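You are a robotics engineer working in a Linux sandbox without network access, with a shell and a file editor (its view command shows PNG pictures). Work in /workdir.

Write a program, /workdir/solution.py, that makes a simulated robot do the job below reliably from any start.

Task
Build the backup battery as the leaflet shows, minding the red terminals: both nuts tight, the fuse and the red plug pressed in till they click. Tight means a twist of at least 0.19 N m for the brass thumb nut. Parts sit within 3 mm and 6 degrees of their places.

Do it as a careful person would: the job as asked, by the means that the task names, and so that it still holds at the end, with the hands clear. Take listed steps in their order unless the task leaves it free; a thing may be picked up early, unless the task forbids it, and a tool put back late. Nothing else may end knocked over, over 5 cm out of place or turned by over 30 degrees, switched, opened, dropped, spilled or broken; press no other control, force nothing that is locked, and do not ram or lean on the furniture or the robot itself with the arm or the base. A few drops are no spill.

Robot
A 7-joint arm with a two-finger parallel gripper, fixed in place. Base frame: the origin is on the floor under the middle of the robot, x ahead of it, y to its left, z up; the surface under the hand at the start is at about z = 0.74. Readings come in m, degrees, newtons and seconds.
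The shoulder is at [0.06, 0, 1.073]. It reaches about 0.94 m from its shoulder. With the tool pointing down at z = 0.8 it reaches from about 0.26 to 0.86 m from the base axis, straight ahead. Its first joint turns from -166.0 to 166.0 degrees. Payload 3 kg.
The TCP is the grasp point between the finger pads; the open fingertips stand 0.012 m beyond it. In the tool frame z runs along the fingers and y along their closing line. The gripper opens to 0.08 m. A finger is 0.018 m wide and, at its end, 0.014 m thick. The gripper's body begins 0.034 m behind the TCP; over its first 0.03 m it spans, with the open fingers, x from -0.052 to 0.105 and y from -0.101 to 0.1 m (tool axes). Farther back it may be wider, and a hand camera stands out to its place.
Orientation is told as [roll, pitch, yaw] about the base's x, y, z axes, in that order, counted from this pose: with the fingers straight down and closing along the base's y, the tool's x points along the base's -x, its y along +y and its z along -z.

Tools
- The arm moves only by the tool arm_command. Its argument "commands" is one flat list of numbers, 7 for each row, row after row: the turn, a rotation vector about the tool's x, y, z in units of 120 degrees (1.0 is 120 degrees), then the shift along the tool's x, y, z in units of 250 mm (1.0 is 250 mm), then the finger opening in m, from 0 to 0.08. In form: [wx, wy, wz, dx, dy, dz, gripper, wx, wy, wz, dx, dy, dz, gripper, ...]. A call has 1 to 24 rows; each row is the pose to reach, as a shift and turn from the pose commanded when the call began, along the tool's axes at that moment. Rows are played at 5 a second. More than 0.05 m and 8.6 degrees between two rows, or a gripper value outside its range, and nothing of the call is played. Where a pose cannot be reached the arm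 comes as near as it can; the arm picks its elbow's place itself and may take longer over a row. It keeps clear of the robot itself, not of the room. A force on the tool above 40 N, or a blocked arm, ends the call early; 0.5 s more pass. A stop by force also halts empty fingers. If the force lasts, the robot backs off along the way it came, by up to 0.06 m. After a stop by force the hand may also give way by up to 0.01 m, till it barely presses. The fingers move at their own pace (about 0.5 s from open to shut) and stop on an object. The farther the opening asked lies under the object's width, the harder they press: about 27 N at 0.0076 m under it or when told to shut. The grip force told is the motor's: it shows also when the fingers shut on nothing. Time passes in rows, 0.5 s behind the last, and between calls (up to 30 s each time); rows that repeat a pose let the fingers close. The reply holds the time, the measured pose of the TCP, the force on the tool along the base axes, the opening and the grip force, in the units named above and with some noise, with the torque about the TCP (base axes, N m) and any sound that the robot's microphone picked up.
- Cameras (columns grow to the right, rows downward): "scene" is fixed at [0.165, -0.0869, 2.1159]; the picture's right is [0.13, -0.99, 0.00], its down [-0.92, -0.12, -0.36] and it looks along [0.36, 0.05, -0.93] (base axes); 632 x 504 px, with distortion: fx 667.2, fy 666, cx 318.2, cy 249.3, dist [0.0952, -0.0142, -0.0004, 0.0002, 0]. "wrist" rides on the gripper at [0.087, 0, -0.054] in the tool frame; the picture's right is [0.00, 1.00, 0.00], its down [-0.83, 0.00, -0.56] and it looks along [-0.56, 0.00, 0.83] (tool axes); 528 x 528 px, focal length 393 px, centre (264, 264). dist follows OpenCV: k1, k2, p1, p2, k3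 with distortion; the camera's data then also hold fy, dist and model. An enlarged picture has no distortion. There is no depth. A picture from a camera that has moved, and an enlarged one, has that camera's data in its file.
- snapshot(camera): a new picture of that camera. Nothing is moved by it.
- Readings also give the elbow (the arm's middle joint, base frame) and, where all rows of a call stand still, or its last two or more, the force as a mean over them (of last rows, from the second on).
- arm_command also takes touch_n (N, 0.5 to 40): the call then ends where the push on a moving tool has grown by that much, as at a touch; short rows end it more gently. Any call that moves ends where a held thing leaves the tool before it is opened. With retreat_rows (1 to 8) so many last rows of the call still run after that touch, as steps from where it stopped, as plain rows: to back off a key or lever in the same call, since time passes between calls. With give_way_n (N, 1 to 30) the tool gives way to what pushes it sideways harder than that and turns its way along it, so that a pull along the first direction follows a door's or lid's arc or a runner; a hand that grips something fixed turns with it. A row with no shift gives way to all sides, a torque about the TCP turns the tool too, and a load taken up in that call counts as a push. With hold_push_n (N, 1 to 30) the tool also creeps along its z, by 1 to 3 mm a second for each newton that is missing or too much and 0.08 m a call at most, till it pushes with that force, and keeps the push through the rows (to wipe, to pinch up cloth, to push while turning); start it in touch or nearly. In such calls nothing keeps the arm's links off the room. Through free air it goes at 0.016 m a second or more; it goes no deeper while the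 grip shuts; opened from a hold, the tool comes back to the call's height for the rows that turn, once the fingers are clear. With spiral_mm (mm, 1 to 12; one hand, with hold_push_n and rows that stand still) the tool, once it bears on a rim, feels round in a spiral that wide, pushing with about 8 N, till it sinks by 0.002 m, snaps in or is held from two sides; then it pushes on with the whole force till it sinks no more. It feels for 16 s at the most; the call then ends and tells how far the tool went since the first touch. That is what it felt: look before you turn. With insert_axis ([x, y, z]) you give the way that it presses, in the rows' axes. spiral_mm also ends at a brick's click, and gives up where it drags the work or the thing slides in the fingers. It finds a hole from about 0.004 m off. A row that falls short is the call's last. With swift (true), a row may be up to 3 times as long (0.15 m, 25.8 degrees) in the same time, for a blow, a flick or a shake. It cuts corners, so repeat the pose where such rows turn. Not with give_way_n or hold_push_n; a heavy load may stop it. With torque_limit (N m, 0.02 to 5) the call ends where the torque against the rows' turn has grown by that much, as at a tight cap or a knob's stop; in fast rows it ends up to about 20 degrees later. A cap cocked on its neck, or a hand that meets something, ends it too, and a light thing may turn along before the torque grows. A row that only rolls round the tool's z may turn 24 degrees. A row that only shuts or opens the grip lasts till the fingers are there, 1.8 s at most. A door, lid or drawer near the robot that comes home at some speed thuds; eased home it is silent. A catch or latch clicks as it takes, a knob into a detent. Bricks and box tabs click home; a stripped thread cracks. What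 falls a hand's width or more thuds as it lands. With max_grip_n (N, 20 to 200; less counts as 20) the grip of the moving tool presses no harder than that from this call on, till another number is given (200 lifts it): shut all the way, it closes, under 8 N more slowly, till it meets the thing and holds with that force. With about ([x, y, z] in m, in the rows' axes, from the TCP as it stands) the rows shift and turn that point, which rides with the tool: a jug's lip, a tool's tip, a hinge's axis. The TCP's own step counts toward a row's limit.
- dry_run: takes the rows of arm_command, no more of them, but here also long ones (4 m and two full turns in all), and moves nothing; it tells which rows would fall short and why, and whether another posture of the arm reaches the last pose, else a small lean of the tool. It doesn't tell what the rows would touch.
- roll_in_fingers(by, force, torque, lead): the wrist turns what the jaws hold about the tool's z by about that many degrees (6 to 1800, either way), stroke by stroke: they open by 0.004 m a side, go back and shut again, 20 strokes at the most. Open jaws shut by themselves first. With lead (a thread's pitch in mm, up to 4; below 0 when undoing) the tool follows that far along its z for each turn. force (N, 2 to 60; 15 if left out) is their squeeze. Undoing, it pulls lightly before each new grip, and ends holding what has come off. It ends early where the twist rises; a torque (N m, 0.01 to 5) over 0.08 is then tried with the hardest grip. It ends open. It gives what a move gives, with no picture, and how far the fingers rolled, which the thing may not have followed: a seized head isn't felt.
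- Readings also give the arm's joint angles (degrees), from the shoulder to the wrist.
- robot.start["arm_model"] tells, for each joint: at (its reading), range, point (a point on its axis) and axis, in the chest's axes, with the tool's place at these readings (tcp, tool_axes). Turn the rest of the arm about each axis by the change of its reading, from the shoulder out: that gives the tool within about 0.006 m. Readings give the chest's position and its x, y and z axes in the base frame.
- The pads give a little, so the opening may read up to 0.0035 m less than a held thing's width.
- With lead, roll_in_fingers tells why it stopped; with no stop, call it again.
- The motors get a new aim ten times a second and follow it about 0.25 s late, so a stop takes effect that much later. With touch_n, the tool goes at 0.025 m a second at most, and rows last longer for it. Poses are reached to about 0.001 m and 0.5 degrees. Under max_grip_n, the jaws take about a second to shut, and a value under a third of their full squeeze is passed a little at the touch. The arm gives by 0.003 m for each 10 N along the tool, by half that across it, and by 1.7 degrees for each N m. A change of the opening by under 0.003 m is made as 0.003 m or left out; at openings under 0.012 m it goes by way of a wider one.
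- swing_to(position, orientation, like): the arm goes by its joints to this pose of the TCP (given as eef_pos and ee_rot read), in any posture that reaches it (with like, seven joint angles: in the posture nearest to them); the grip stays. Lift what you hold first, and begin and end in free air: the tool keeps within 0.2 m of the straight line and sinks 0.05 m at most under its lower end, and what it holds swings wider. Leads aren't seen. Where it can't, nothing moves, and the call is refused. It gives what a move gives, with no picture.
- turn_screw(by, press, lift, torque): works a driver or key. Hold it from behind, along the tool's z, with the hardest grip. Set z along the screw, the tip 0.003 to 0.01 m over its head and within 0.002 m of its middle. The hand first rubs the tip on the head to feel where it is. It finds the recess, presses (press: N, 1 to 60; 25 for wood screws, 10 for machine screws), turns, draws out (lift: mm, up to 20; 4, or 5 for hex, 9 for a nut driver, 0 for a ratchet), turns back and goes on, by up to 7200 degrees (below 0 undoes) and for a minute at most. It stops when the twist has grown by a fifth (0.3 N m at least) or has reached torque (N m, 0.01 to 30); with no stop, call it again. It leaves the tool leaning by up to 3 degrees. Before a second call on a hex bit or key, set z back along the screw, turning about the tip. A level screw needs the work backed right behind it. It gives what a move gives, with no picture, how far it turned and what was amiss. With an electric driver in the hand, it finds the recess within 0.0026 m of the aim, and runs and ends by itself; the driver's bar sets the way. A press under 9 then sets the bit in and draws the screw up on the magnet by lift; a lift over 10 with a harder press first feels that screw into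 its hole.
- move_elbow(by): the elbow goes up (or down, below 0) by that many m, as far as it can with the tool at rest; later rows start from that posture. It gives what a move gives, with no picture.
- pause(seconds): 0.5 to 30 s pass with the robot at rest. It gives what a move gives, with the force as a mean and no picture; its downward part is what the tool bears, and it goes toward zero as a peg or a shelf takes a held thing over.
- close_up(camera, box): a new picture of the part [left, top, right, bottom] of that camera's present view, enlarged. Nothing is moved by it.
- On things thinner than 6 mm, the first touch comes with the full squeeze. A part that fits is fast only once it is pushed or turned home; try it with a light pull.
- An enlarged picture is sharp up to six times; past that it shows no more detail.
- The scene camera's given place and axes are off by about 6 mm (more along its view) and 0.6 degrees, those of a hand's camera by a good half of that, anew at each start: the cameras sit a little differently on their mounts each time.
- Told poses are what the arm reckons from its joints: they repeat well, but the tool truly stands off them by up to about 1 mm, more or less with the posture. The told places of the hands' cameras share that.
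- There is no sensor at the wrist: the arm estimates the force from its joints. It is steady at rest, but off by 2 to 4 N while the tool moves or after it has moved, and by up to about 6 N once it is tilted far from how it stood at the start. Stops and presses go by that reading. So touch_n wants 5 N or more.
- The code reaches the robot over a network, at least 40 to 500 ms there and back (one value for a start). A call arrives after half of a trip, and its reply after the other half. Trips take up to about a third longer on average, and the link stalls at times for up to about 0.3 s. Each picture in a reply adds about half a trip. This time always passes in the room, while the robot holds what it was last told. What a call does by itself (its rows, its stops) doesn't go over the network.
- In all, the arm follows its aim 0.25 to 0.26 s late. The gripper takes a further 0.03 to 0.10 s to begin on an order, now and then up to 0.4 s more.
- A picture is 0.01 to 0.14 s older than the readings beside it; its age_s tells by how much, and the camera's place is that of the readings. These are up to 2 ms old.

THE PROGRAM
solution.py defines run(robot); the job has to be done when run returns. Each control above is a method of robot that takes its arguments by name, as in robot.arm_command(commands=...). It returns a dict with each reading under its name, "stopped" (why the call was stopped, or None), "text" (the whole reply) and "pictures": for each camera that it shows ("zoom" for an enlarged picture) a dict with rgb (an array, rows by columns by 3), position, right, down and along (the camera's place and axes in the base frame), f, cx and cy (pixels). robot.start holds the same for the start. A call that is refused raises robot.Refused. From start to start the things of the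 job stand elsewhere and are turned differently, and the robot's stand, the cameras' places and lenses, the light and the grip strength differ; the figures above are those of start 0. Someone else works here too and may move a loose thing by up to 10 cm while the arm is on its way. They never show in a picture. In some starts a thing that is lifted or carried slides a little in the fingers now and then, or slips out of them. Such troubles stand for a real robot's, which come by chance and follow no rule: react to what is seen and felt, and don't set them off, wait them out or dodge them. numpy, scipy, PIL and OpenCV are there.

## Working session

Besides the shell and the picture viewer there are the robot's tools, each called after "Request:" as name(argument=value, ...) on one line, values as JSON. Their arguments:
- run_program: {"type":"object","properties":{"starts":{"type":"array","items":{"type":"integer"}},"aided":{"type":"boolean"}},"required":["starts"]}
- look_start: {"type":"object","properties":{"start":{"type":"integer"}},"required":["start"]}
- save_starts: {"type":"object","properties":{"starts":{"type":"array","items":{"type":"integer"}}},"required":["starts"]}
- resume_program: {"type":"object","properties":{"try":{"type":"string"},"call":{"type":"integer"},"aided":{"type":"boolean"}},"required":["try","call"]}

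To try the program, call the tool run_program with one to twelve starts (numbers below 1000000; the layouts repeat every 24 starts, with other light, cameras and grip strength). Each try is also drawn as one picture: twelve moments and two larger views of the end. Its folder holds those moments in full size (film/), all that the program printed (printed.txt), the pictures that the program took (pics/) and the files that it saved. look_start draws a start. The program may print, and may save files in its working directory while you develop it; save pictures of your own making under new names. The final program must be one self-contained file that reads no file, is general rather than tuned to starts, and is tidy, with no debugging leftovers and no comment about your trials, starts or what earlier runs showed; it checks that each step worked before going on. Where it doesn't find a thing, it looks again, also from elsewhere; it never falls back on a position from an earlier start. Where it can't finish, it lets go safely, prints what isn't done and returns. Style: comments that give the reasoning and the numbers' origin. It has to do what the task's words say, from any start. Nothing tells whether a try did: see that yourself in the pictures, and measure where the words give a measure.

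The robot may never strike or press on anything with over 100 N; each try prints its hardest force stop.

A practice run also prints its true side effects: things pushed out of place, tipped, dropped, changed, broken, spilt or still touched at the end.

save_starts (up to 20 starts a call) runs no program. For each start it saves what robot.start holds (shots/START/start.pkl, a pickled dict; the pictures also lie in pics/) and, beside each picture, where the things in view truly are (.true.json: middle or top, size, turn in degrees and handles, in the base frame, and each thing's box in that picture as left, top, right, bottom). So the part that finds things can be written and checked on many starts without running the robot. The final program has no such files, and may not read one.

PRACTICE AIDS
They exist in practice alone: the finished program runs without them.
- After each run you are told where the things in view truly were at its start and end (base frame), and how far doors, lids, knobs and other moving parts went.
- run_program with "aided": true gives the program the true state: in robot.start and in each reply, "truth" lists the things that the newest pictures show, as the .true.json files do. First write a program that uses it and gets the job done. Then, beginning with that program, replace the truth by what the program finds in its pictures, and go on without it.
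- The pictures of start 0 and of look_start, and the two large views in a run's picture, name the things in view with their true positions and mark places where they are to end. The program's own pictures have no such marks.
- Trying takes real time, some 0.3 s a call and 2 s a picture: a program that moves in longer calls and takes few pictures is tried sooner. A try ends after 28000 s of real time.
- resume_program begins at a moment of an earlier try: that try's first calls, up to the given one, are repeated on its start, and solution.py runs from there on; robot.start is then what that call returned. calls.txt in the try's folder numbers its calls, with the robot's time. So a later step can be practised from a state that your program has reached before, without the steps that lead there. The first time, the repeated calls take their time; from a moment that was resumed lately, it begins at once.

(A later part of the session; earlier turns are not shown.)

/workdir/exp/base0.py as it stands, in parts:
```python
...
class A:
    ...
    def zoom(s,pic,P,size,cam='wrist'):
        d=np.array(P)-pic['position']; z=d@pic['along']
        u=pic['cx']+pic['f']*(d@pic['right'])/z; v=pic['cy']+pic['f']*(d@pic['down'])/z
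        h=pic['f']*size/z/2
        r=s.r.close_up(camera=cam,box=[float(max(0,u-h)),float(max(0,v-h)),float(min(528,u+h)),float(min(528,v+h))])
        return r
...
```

Request:
run_program(starts=[273,252,260,250,257,264], aided=true)

```text
start 273: the program ran to its end; ended at 605 s after 407 calls; force stops 0; side effects: none; picture: runs/066_start273/film.png
truly, at the start (base frame, m): battery frame middle [0.477, 0.271, 0.821], turned 13.0 degrees; blue battery cell middle [0.5, 0.566, 0.79], turned -177.0 degrees; blue battery cell middle [0.763, 0.396, 0.79], turned 138.0 degrees; blue battery cell middle [0.759, 0.263, 0.79], turned 9.0 degrees; blue battery cell middle [0.451, 0.462, 0.79], turned 47.0 degrees; green cell divider middle [0.652, 0.588, 0.796], turned -76.0 degrees; orange cell link middle [0.629, 0.228, 0.753], turned 27.0 degrees; green cell divider middle [0.662, 0.547, 0.796], turned -76.0 degrees; orange cell link middle [0.5, -0.014, 0.753], turned -70.0 degrees; green cell divider middle [0.671, 0.511, 0.796], turned -76.0 degrees; orange cell link middle [0.68, 0.332, 0.753], turned 150.0 degrees; black battery lid middle [0.763, 0.168, 0.779], turned 6.0 degrees; brass thumb nut middle [0.427, 0.105, 0.748], turned 82.0 degrees; brass thumb nut middle [0.69, -0.053, 0.748], turned -120.0 degrees; yellow fuse middle [0.658, 0.151, 0.744], turned -2.0 degrees; red isolator plug middle [0.822, 0.042, 0.749], turned 25.0 degrees
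truly, at the end (base frame, m): battery frame middle [0.477, 0.271, 0.821], turned 13.0 degrees; blue battery cell middle [0.492, 0.274, 0.799], turned 13.0 degrees; blue battery cell middle [0.522, 0.281, 0.799], turned -167.0 degrees; blue battery cell middle [0.432, 0.26, 0.799], turned 13.0 degrees; blue battery cell middle [0.462, 0.268, 0.799], turned -167.0 degrees; green cell divider middle [0.506, 0.279, 0.813], turned 13.0 degrees; green cell divider middle [0.476, 0.271, 0.813], turned -167.0 degrees; orange cell link middle [0.5, -0.014, 0.753], turned -70.0 degrees; green cell divider middle [0.447, 0.264, 0.813], turned -167.0 degrees; orange cell link middle [0.68, 0.332, 0.753], turned 150.0 degrees; brass thumb nut middle [0.427, 0.105, 0.748], turned 82.0 degrees; red isolator plug middle [0.822, 0.042, 0.749], turned 25.0 degrees; link board middle [0.58, 0.14, 0.747], turned -90.0 degrees; fuse block middle [0.615, 0.03, 0.748], turned -90.0 degrees; lid rest middle [0.715, 0.075, 0.756], turned -90.0 degrees; divider rack middle [0.662, 0.549, 0.755], turned -76.0 degrees
the left divider: it doesn't sit right
the middle divider: the divider lies otherwise than it seemed
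the right divider: test: it lies on the table
the right divider: the divider slipped out of the fingers
Given up: enough for this test.
Not done: the rear link, the left front link, the right front link, the lid, the left nut, the right nut, the fuse, the plug.

start 252: the program ran to its end; ended at 1110 s after 673 calls; force stops 0; side effects: none; picture: runs/066_start252/film.png
truly, at the start (base frame, m): battery frame middle [0.536, 0.589, 0.821], turned 39.0 degrees; blue battery cell middle [0.482, 0.399, 0.79], turned -64.0 degrees; blue battery cell middle [0.345, 0.544, 0.79], turned 70.0 degrees; blue battery cell middle [0.288, 0.8, 0.79], turned -87.0 degrees; blue battery cell middle [0.182, 0.703, 0.79], turned -31.0 degrees; green cell divider middle [0.259, 0.675, 0.796], turned -33.0 degrees; orange cell link middle [0.805, 0.313, 0.753], turned 84.0 degrees; green cell divider middle [0.295, 0.652, 0.796], turned -33.0 degrees; orange cell link middle [0.33, 0.432, 0.753], turned -32.0 degrees; green cell divider middle [0.326, 0.631, 0.796], turned -33.0 degrees; orange cell link middle [0.729, 0.233, 0.753], turned 98.0 degrees; black battery lid middle [0.741, 0.559, 0.764], turned -63.0 degrees; brass thumb nut middle [0.527, 0.152, 0.748], turned 105.0 degrees; brass thumb nut middle [0.456, 0.29, 0.748], turned 53.0 degrees; yellow fuse middle [0.565, 0.484, 0.744], turned 43.0 degrees; red isolator plug middle [0.643, 0.217, 0.749], turned -97.0 degrees
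truly, at the end (base frame, m): battery frame middle [0.536, 0.589, 0.821], turned 39.0 degrees; blue battery cell middle [0.523, 0.58, 0.799], turned -141.0 degrees; blue battery cell middle [0.5, 0.56, 0.799], turned 40.0 degrees; blue battery cell middle [0.571, 0.618, 0.799], turned -141.0 degrees; blue battery cell middle [0.547, 0.599, 0.799], turned 39.0 degrees; green cell divider middle [0.559, 0.608, 0.813], turned -141.0 degrees; orange cell link middle [0.805, 0.313, 0.753], turned 84.0 degrees; green cell divider middle [0.536, 0.589, 0.813], turned 39.0 degrees; green cell divider middle [0.512, 0.57, 0.813], turned -141.0 degrees; orange cell link middle [0.729, 0.233, 0.753], turned 98.0 degrees; black battery lid middle [0.741, 0.559, 0.764], turned -63.0 degrees; brass thumb nut middle [0.527, 0.152, 0.748], turned 105.0 degrees; brass thumb nut middle [0.456, 0.29, 0.748], turned 53.0 degrees; yellow fuse middle [0.565, 0.484, 0.744], turned 43.0 degrees; red isolator plug middle [0.643, 0.217, 0.749], turned -97.0 degrees; divider rack middle [0.294, 0.652, 0.755], turned -33.0 degrees
the left divider: it doesn't sit right
the right divider: the divider has slid almost out of the fingers
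the right divider: test: it lies on the table
the right divider: the divider lies otherwise than it seemed
the right divider: the divider slipped out of the fingers
the right divider: the divider lies otherwise than it seemed
the right divider: it doesn't sit right
the right divider: the divider has slid almost out of the fingers
the right divider: the divider isn't where it was
Given up: enough for this test.
Not done: the rear link, the left front link, the right front link, the lid, the left nut, the right nut, the fuse, the plug.

start 260: the program ran to its end; ended at 1047 s after 605 calls; force stops 0; side effects: none; picture: runs/066_start260/film.png
truly, at the start (base frame, m): battery frame middle [0.453, 0.066, 0.821], turned 49.0 degrees; blue battery cell middle [0.66, 0.042, 0.79], turned 88.0 degrees; blue battery cell middle [0.542, 0.34, 0.79], turned -67.0 degrees; blue battery cell middle [0.79, 0.094, 0.79], turned -170.0 degrees; blue battery cell middle [0.749, 0.268, 0.79], turned -149.0 degrees; green cell divider middle [0.618, 0.277, 0.796], turned -86.0 degrees; orange cell link middle [0.633, 0.12, 0.753], turned 25.0 degrees; green cell divider middle [0.621, 0.235, 0.796], turned -86.0 degrees; orange cell link middle [0.625, -0.029, 0.753], turned -8.0 degrees; green cell divider middle [0.623, 0.197, 0.796], turned -86.0 degrees; orange cell link middle [0.485, -0.22, 0.753], turned -115.0 degrees; black battery lid middle [0.931, -0.134, 0.764], turned 152.0 degrees; brass thumb nut middle [0.706, -0.093, 0.748], turned -67.0 degrees; brass thumb nut middle [0.733, -0.317, 0.748], turned 69.0 degrees; yellow fuse middle [0.745, -0.019, 0.744], turned 58.0 degrees; red isolator plug middle [0.622, -0.362, 0.749], turned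 79.0 degrees
truly, at the end (base frame, m): battery frame middle [0.453, 0.066, 0.821], turned 49.0 degrees; blue battery cell middle [0.442, 0.055, 0.799], turned -131.0 degrees; blue battery cell middle [0.422, 0.032, 0.799], turned 49.0 degrees; blue battery cell middle [0.482, 0.101, 0.799], turned -131.0 degrees; blue battery cell middle [0.463, 0.078, 0.799], turned 49.0 degrees; green cell divider middle [0.481, 0.082, 0.822], turned 49.0 degrees; orange cell link middle [0.633, 0.12, 0.753], turned 25.0 degrees; green cell divider middle [0.453, 0.066, 0.813], turned 49.0 degrees; orange cell link middle [0.623, -0.035, 0.753], turned -22.0 degrees; green cell divider middle [0.432, 0.043, 0.813], turned 49.0 degrees; orange cell link middle [0.485, -0.22, 0.753], turned -115.0 degrees; black battery lid middle [0.931, -0.134, 0.764], turned 152.0 degrees; brass thumb nut middle [0.706, -0.093, 0.748], turned -67.0 degrees; brass thumb nut middle [0.733, -0.317, 0.748], turned 69.0 degrees; yellow fuse middle [0.745, -0.019, 0.744], turned 58.0 degrees; red isolator plug middle [0.622, -0.362, 0.749], turned 79.0 degrees
cell 1: the cell slipped out of the fingers
cell 1: a cell lies 0.043 m from where it was
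cell 3: the cell slipped out of the fingers
cell 3: the cell has shifted in the fingers
cell 3: the cell slipped out of the fingers
cell 3: a link lies 0.006 m from where it was
cell 4: the cell lies otherwise than it seemed
cell 4: the cell lies otherwise than it seemed
the left divider: it doesn't sit right
the right divider: the divider slipped out of the fingers
the right divider: the divider has shifted in the fingers
Given up: enough for this test.
Not done: the rear link, the left front link, the right front link, the lid, the left nut, the right nut, the fuse, the plug.

start 250: the program ran to its end; ended at 995 s after 572 calls; force stops 0; side effects: none; picture: runs/066_start250/film.png
truly, at the start (base frame, m): battery frame middle [0.551, 0.481, 0.821], turned -45.0 degrees; blue battery cell middle [0.517, 0.728, 0.79], turned -77.0 degrees; blue battery cell middle [0.352, 0.789, 0.79], turned 174.0 degrees; blue battery cell middle [0.44, 0.347, 0.79], turned -138.0 degrees; blue battery cell middle [0.252, 0.551, 0.79], turned 146.0 degrees; green cell divider middle [0.329, 0.659, 0.796], turned -35.0 degrees; orange cell link middle [0.448, 0.448, 0.753], turned 167.0 degrees; green cell divider middle [0.364, 0.635, 0.796], turned -35.0 degrees; orange cell link middle [0.67, 0.596, 0.753], turned 174.0 degrees; green cell divider middle [0.395, 0.613, 0.796], turned -35.0 degrees; orange cell link middle [0.672, 0.169, 0.753], turned -145.0 degrees; black battery lid middle [0.779, 0.469, 0.778], turned -69.0 degrees; brass thumb nut middle [0.812, 0.191, 0.748], turned 123.0 degrees; brass thumb nut middle [0.577, 0.247, 0.748], turned 123.0 degrees; yellow fuse middle [0.489, 0.274, 0.744], turned -5.0 degrees; red isolator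 plug middle [0.515, 0.349, 0.749], turned -109.0 degrees
truly, at the end (base frame, m): battery frame middle [0.551, 0.481, 0.821], turned -45.0 degrees; blue battery cell middle [0.562, 0.471, 0.799], turned -45.0 degrees; blue battery cell middle [0.428, 0.877, 0.753], turned -34.0 degrees; blue battery cell middle [0.519, 0.513, 0.799], turned -45.0 degrees; blue battery cell middle [0.541, 0.491, 0.799], turned 135.0 degrees; green cell divider middle [0.329, 0.659, 0.796], turned -35.0 degrees; orange cell link middle [0.448, 0.448, 0.753], turned 167.0 degrees; green cell divider middle [0.364, 0.635, 0.796], turned -35.0 degrees; orange cell link middle [0.67, 0.596, 0.753], turned 174.0 degrees; green cell divider middle [0.395, 0.613, 0.796], turned -35.0 degrees; orange cell link middle [0.672, 0.169, 0.753], turned -145.0 degrees; black battery lid middle [0.779, 0.469, 0.778], turned -69.0 degrees; brass thumb nut middle [0.812, 0.191, 0.748], turned 123.0 degrees; brass thumb nut middle [0.577, 0.247, 0.748], turned 123.0 degrees; yellow fuse middle [0.489, 0.274, 0.744], turned -5.0 degrees; red isolator plug middle [0.515, 0.349, 0.749], turned -109.0 degrees
cell 1: the cell slipped out of the fingers
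cell 2: the cell slipped out of the fingers
cell 2: a cell lies 0.010 m from where it was
cell 4: the hand has no room
cell 4: the hand has no room
cell 4: the hand has no room
cell 4: the hand has no room
cell 4: the hand has no room
cell 4: the hand has no room
cell 4: the hand has no room
cell 4: the hand has no room
cell 4: the hand has no room
cell 4: the hand has no room
cell 4: the hand has no room
cell 4: the hand has no room
cell 4: the hand has no room
cell 4: the hand has no room
cell 4: the hand has no room
cell 4: the hand has no room
cell 4: the hand has no room
cell 4: the hand has no room
cell 4: the hand has no room
cell 4: the hand has no room
cell 4: the hand has no room
cell 4: the hand has no room
cell 4: the hand has no room
cell 4: the hand has no room
Given up: cell 4 isn't in its place.
Not done: cell 4, the left divider, the middle divider, the right divider, the rear link, the left front link, the right front link, the lid, the left nut, the right nut, the fuse, the plug.

start 257: the program ran to its end; ended at 695 s after 436 calls; force stops 0; side effects: none; picture: runs/066_start257/film.png
truly, at the start (base frame, m): battery frame middle [0.462, -0.402, 0.821], turned -132.0 degrees; blue battery cell middle [0.551, -0.516, 0.79], turned -135.0 degrees; blue battery cell middle [0.602, -0.196, 0.79], turned -1.0 degrees; blue battery cell middle [0.362, -0.204, 0.79], turned 122.0 degrees; blue battery cell middle [0.496, -0.113, 0.79], turned 89.0 degrees; green cell divider middle [0.672, -0.257, 0.796], turned -130.0 degrees; orange cell link middle [0.305, -0.348, 0.753], turned -41.0 degrees; green cell divider middle [0.645, -0.29, 0.796], turned -130.0 degrees; orange cell link middle [0.44, -0.279, 0.753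], turned 26.0 degrees; green cell divider middle [0.621, -0.318, 0.796], turned -130.0 degrees; orange cell link middle [0.409, -0.723, 0.753], turned -7.0 degrees; black battery lid middle [0.083, -0.621, 0.764], turned -36.0 degrees; brass thumb nut middle [0.252, -0.511, 0.748], turned 119.0 degrees; brass thumb nut middle [0.31, -0.316, 0.748], turned 150.0 degrees; yellow fuse middle [0.187, -0.332, 0.744], turned -61.0 degrees; red isolator plug middle [0.145, -0.476, 0.749], turned 100.0 degrees
truly, at the end (base frame, m): battery frame middle [0.462, -0.402, 0.821], turned -132.0 degrees; blue battery cell middle [0.473, -0.391, 0.799], turned 48.0 degrees; blue battery cell middle [0.493, -0.368, 0.799], turned -132.0 degrees; blue battery cell middle [0.431, -0.436, 0.799], turned 48.0 degrees; blue battery cell middle [0.452, -0.413, 0.799], turned -132.0 degrees; green cell divider middle [0.482, -0.379, 0.813], turned -132.0 degrees; orange cell link middle [0.305, -0.348, 0.753], turned -41.0 degrees; green cell divider middle [0.462, -0.402, 0.813], turned 48.0 degrees; orange cell link middle [0.44, -0.279, 0.753], turned 26.0 degrees; green cell divider middle [0.443, -0.425, 0.813], turned -132.0 degrees; black battery lid middle [0.083, -0.621, 0.764], turned -36.0 degrees; brass thumb nut middle [0.252, -0.511, 0.748], turned 119.0 degrees; brass thumb nut middle [0.31, -0.316, 0.748], turned 150.0 degrees; red isolator plug middle [0.145, -0.476, 0.749], turned 100.0 degrees; divider rack middle [0.646, -0.289, 0.755], turned -130.0 degrees
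the left divider: it doesn't sit right
the right divider: test: it lies on the table
Given up: enough for this test.
Not done: the rear link, the left front link, the right front link, the lid, the left nut, the right nut, the fuse, the plug.

start 264: the program ran to its end; ended at 654 s after 451 calls; force stops 0; side effects: none; picture: runs/066_start264/film.png
truly, at the start (base frame, m): battery frame middle [0.643, -0.114, 0.821], turned -88.0 degrees; blue battery cell middle [0.621, 0.326, 0.79], turned -75.0 degrees; blue battery cell middle [0.581, 0.108, 0.79], turned 83.0 degrees; blue battery cell middle [0.762, 0.168, 0.79], turned -168.0 degrees; blue battery cell middle [0.578, 0.268, 0.79], turned 90.0 degrees; green cell divider middle [0.669, 0.164, 0.796], turned -85.0 degrees; orange cell link middle [0.48, -0.413, 0.753], turned -170.0 degrees; green cell divider middle [0.673, 0.121, 0.796], turned -85.0 degrees; orange cell link middle [0.74, -0.192, 0.753], turned -6.0 degrees; green cell divider middle [0.676, 0.084, 0.796], turned -85.0 degrees; orange cell link middle [0.756, -0.143, 0.753], turned -152.0 degrees; black battery lid middle [0.878, -0.243, 0.764], turned -4.0 degrees; brass thumb nut middle [0.59, 0.016, 0.748], turned -86.0 degrees; brass thumb nut middle [0.556, -0.122, 0.748], turned -64.0 degrees; yellow fuse middle [0.641, 0.019, 0.744], turned -65.0 degrees; red isolator plug middle [0.461, -0.355, 0.749], turned 105.0 degrees
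truly, at the end (base frame, m): battery frame middle [0.643, -0.114, 0.821], turned -88.0 degrees; blue battery cell middle [0.643, -0.129, 0.799], turned -88.0 degrees; blue battery cell middle [0.641, -0.069, 0.799], turned -87.0 degrees; blue battery cell middle [0.642, -0.099, 0.799], turned 92.0 degrees; blue battery cell middle [0.645, -0.16, 0.799], turned 92.0 degrees; green cell divider middle [0.641, -0.084, 0.813], turned -87.0 degrees; orange cell link middle [0.48, -0.413, 0.753], turned -170.0 degrees; green cell divider middle [0.642, -0.114, 0.813], turned 92.0 degrees; orange cell link middle [0.74, -0.192, 0.753], turned -6.0 degrees; green cell divider middle [0.655, -0.144, 0.823], turned -88.0 degrees; orange cell link middle [0.756, -0.143, 0.753], turned -152.0 degrees; black battery lid middle [0.878, -0.243, 0.764], turned -4.0 degrees; brass thumb nut middle [0.59, 0.016, 0.748], turned -86.0 degrees; brass thumb nut middle [0.556, -0.122, 0.748], turned -64.0 degrees; yellow fuse middle [0.641, 0.019, 0.744], turned -65.0 degrees; red isolator plug middle [0.461, -0.355, 0.749], turned 105.0 degrees
cell 2: the cell slipped out of the fingers
cell 4: the cell slipped out of the fingers
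the left divider: it doesn't sit right
the right divider: test: it lies on the table
Given up: enough for this test.
Not done: the rear link, the left front link, the right front link, the lid, the left nut, the right nut, the fuse, the plug.
```

```bash
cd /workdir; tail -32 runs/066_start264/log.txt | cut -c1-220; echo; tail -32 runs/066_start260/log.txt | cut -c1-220
```

```text
[ 337  488.9]   load 0.78 [-0.08  0.22  0.54]mm [-0.03 -0.05  0.08]deg g 0.0158 41.4
[ 337  488.9]   battery 0.45 [0.46 0.07 1.18]mm [0.04 0.07 0.12]deg
[ 351  503.8]   battery 0.47 [-0.07  0.15 -0.48]mm [-0.02 -0.03 -0.14]deg
[ 351  503.8]   sits [ 0.32 -0.59 -0.64]mm [-0.06  0.2  -0.03]deg
[ 351  503.8] VERIFY the middle divider True 0.59 0.88
[ 351  503.8] checkpoint 6 real 528
[ 351  503.8] plan the right divider at [0.68 0.08 0.8 ] w 16.0 tcp [ 0.29  0.   92.78] lean 6>6 seat cost 0.0 0.9s
[ 356  513.3]   inspect [0.98 0.62] [ 0.03 -0.04 -0.06]mm [-0.01 -1.55 -0.18]deg lift 5.9 tilt 2
[ 366  526.2]   load 0.78 [0.85 0.6  0.73]mm [-0.   -0.33  0.  ]deg g 0.0158 42.2
[ 366  526.2] TEST: divider set down on the table
[ 370  531.3]    ! arm_command stopped in row 8: the force on the tool changed by as much as was asked; the commanded pose now lies on the ro F [-1.3, -0.3, 2.4] g 0.0158 None []
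[ 373  539.0]   recover divider [0.48 0.19 0.79] shows (np.float64(0.7151000451214671), np.float64(0.3184346455619948))
[ 382  552.4]   found [0.45 0.22 0.74] [0.96 0.72] lift -0.0 tilt 90
[ 382  552.4] PRINT the right divider: test: it lies on the table
[ 382  552.4] plan the right divider at [0.45 0.22 0.74] w 56.0 tcp [-13.68  -0.    40.74] lean 15>15 table [ 0.67 -0.37  0.76] tilt 90>90 cost 8.0 13.4s
[ 387  573.7]   inspect [0.98 0.65] [-0.   -0.44  0.29]mm [0.01 0.   0.  ]deg lift -0.0 tilt 90
[ 398  587.0]   load 0.74 [-0.43 -0.61 -0.2 ]mm [ 0.08 -0.41 -0.05]deg g 0.0536 42.2
[ 402  593.5]   load 0.65 [0.07 0.8  0.32]mm [-0.01 -0.09  0.13]deg g 0.0536 42.1
[ 408  602.4] plan the right divider at [ 0.62 -0.37  0.76] w 16.0 tcp [-8.04  0.   93.58] lean 24>66 seat cost 0.3 0.7s
[ 414  608.1]   inspect [0.99 0.66] [ 0.02 -0.63  0.39]mm [-0.1   0.1  -0.18]deg lift 16.0 tilt 90
[ 424  620.4]   load 0.64 [-0.65 -0.15  1.16]mm [-0.23  0.01  0.01]deg g 0.0151 41.7
[ 429  628.1]   load 0.70 [-0.88  0.17  1.23]mm [ 0.3  -0.02  0.02]deg g 0.0151 42.0
[ 429  628.1]   battery 0.46 [0.4  0.38 0.17]mm [ 0.06  0.06 -0.01]deg
[ 432  633.5]   load 0.56 [ 0.11 -1.83  1.57]mm [-1.02 -0.14 -0.13]deg g 0.0151 42.5
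[ 432  633.5]   battery 0.45 [-0.1  -0.1  -0.16]mm [-0.01 -0.1  -0.04]deg
[ 446  646.8]   battery 0.32 [-0.14  0.05  2.06]mm [0.09 0.05 0.15]deg
[ 450  651.9]   battery 0.44 [-0.35 -0.01 -1.93]mm [ 0.11 -0.24 -0.1 ]deg
[ 450  651.9]   sits [ 0.47 -2.17  2.48]mm [-0.37  0.07  0.27]deg
[ 450  651.9] VERIFY the right divider True 0.46 0.80
[ 450  651.9] PRINT Given up: enough for this test.
[ 451  654.4] PRINT Not done: the rear link, the left front link, the right front link, the lid, the left nut, the right nut, the fuse, the plug.
[ 451  654.4] END real 682 cpu 119 rss 448

[ 503  884.0] VERIFY the middle divider True 0.68 1.00
[ 503  884.0] checkpoint 6 real 937
[ 503  884.0] plan the right divider at [0.62 0.28 0.8 ] w 16.0 tcp [ 0.   0.  95.8] lean 1>0 seat cost 0.6 1.2s
[ 508  892.9]   inspect [0.96 0.73] [-0.63  0.22  0.42]mm [-0.25  0.26  0.06]deg lift 5.8 tilt 1
[ 518  907.2]   load 0.83 [ 0.72  0.46 -0.02]mm [ 0.02 -0.08  0.04]deg g 0.0153 29.1
[ 518  907.2] TEST: divider set down on the table
[ 522  912.7]    ! arm_command stopped in row 3: the held thing left the tool; the commanded pose is now the measured one F [0.2, 0.5, 0.5] g 0.0 None []
[ 523  916.0]   recover divider [0.44 0.32 0.79] shows (np.float64(0.0), np.float64(0.0))
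[ 533  929.4]   found [0.45 0.36 0.74] [0.98 0.77] lift -0.0 tilt 90
[ 533  929.4] PRINT the right divider: the divider slipped out of the fingers
[ 533  929.4] plan the right divider at [0.45 0.36 0.74] w 56.0 tcp [-13.68   0.    42.19] lean 15>15 table [ 0.66 -0.27  0.76] tilt 90>90 cost 8.0 11.9s
[ 538  949.1]   inspect [0.99 0.68] [ 0.   -0.51  0.04]mm [ 0.05 -0.   -0.  ]deg lift -0.0 tilt 90
[ 549  964.1]   load 0.73 [-1.13 -0.04 -0.17]mm [0.22 0.01 0.04]deg g 0.054 29.3
[ 549  964.1] replan 1 table [ 0.61 -0.22  0.76]
[ 554  972.8]   load 0.75 [ 2.65 -0.39 -0.23]mm [-0.25 -1.6  -0.18]deg g 0.0537 28.5
[ 560  982.5] plan the right divider at [ 0.61 -0.27  0.76] w 16.0 tcp [-12.71   0.    90.58] lean 12>78 seat cost 1.7 2.6s
[ 566  994.0]   inspect [0.97 0.83] [0.23 0.94 0.72]mm [ 0.23  0.29 -0.05]deg lift 16.0 tilt 90
[ 576 1007.8]   load 0.67 [3.71 1.98 0.96]mm [ 0.98 -2.17 -0.24]deg g 0.0147 29.1
[ 581 1016.4]   load 0.76 [-1.15  0.03 -0.03]mm [ 0.28 -0.05  0.49]deg g 0.0147 29.5
[ 581 1016.4] PRINT the right divider: the divider has shifted in the fingers
[ 581 1016.4] replan 0 seat
[ 584 1020.1]   load 0.74 [ 0.37 -0.38 -0.01]mm [-0.42 -0.11 -0.07]deg g 0.0147 28.7
[ 584 1020.1]   battery 0.57 [ 0.79 -0.19  0.72]mm [-0.05 -0.02  0.05]deg
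[ 587 1025.3]   load 0.72 [ 0.08  0.04 -0.21]mm [ 0.3   0.11 -0.07]deg g 0.0147 29.2
[ 587 1025.3]   battery 0.48 [-0.23 -0.06 -0.73]mm [-0.02 -0.02 -0.13]deg
[ 597 1036.5]   battery 0.48 [ 0.1  -0.03 -0.31]mm [ 0.07  0.04 -0.02]deg
[ 602 1044.0]   battery 0.58 [-0.43  0.3   0.28]mm [-0.18  0.03  0.06]deg
[ 602 1044.0]   sits [0.23 2.47 2.49]mm [ 0.48 -0.09 -0.12]deg
[ 602 1044.0] VERIFY the right divider True 0.63 0.84
[ 602 1044.0] PRINT Given up: enough for this test.
[ 603 1047.0] PRINT Not done: the rear link, the left front link, the right front link, the lid, the left nut, the right nut, the fuse, the plug.
[ 603 1047.0] END real 1086 cpu 237 rss 504
```

```bash
cd /workdir && ls runs/066_start264/*.jpg | tail -6; ls runs/066_start260/*.jpg | tail -6; python3 - <<'EOF'
import cv2,glob,numpy as np
rows=[]
for r in('264','260'):
    fs=sorted(glob.glob(f'/workdir/runs/066_start{r}/v*.jpg'))[-4:]
    ims=[cv2.resize(cv2.imread(f),(800,400)) for f in fs]
    for im,f in zip(ims,fs): cv2.putText(im,r+' '+f.split('/')[-1],(4,16),0,.6,(0,0,255),2)
    rows+= [np.hstack(ims[:2]),np.hstack(ims[2:])]
cv2.imwrite('/workdir/tmp/m.png',np.vstack(rows))
EOF
```

```text
runs/066_start264/v0424_load.jpg
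runs/066_start264/v0429_bat.jpg
runs/066_start264/v0432_bat.jpg
runs/066_start264/v0446_bat.jpg
runs/066_start264/v0450_bat.jpg
runs/066_start264/v0450_ver.jpg
runs/066_start260/v0576_load.jpg
runs/066_start260/v0584_bat.jpg
runs/066_start260/v0587_bat.jpg
runs/066_start260/v0597_bat.jpg
runs/066_start260/v0602_bat.jpg
runs/066_start260/v0602_ver.jpg
```

View /workdir/tmp/m.png

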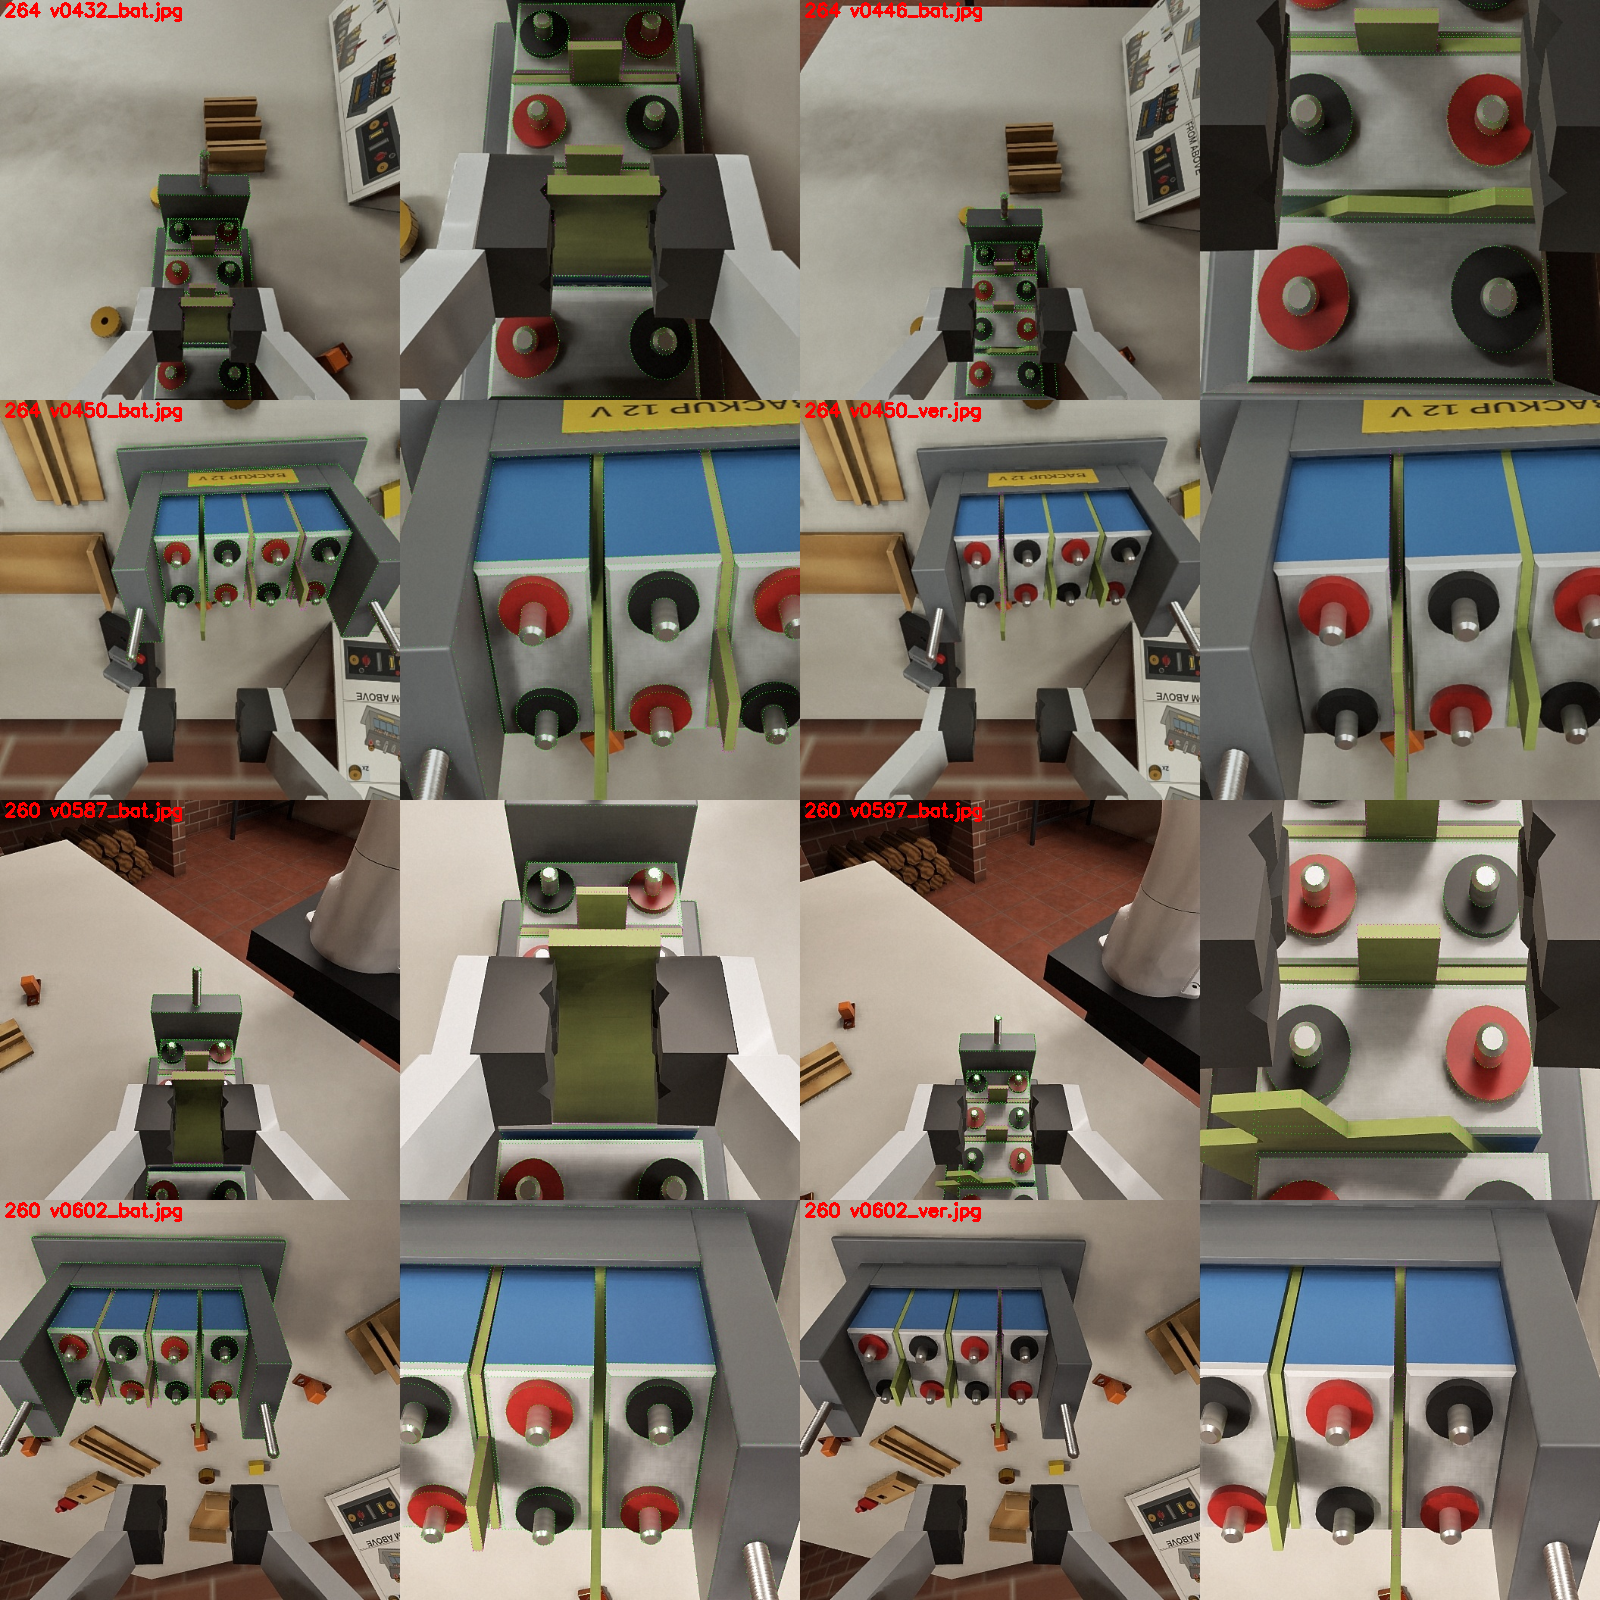

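```bash
cd /workdir && cat > exp/underlid.py <<'EOF'
"""underlid.py RUNNO...: the last enlarged picture of each run that shows dividers and links together"""
import sys,glob,os,cv2,numpy as np
ims=[]
for no in sys.argv[1:]:
  for d in sorted(glob.glob(f'/workdir/runs/{no}_start*')):
    fs=sorted(glob.glob(d+'/pics/*zoom.png'),key=lambda f:int(os.path.basename(f).split('_')[0]));good=[]
    for f in fs[len(fs)//3:]:
        im=cv2.imread(f);h=cv2.cvtColor(cv2.resize(im,(132,132)),cv2.COLOR_BGR2HSV).astype(int);H,S,V=h[...,0],h[...,1],h[...,2]
        green=((H>27)&(H<50)&(S>90)&(V>50)).mean();orange=((H>4)&(H<13)&(S>185)&(V>130)).mean();black=(V<60).mean()
        if green>.012 and orange>.03 and black<.3: good.append(f)
    im=cv2.resize(cv2.imread(good[-1]),(320,320),interpolation=cv2.INTER_AREA) if good else np.zeros((320,320,3),np.uint8)
    cv2.putText(im,d.split('start')[-1]+' '+(os.path.basename(good[-1])[:4] if good else ''),(4,18),0,.6,(255,0,255),2);ims.append(im)
while len(ims)%5: ims.append(np.zeros_like(ims[0]))
cv2.imwrite('/workdir/tmp/m.png',np.vstack([np.hstack(ims[k:k+5]) for k in range(0,len(ims),5)]))
EOF
python3 exp/underlid.py 060 061 063 064 065
```

```text
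(no output)
```

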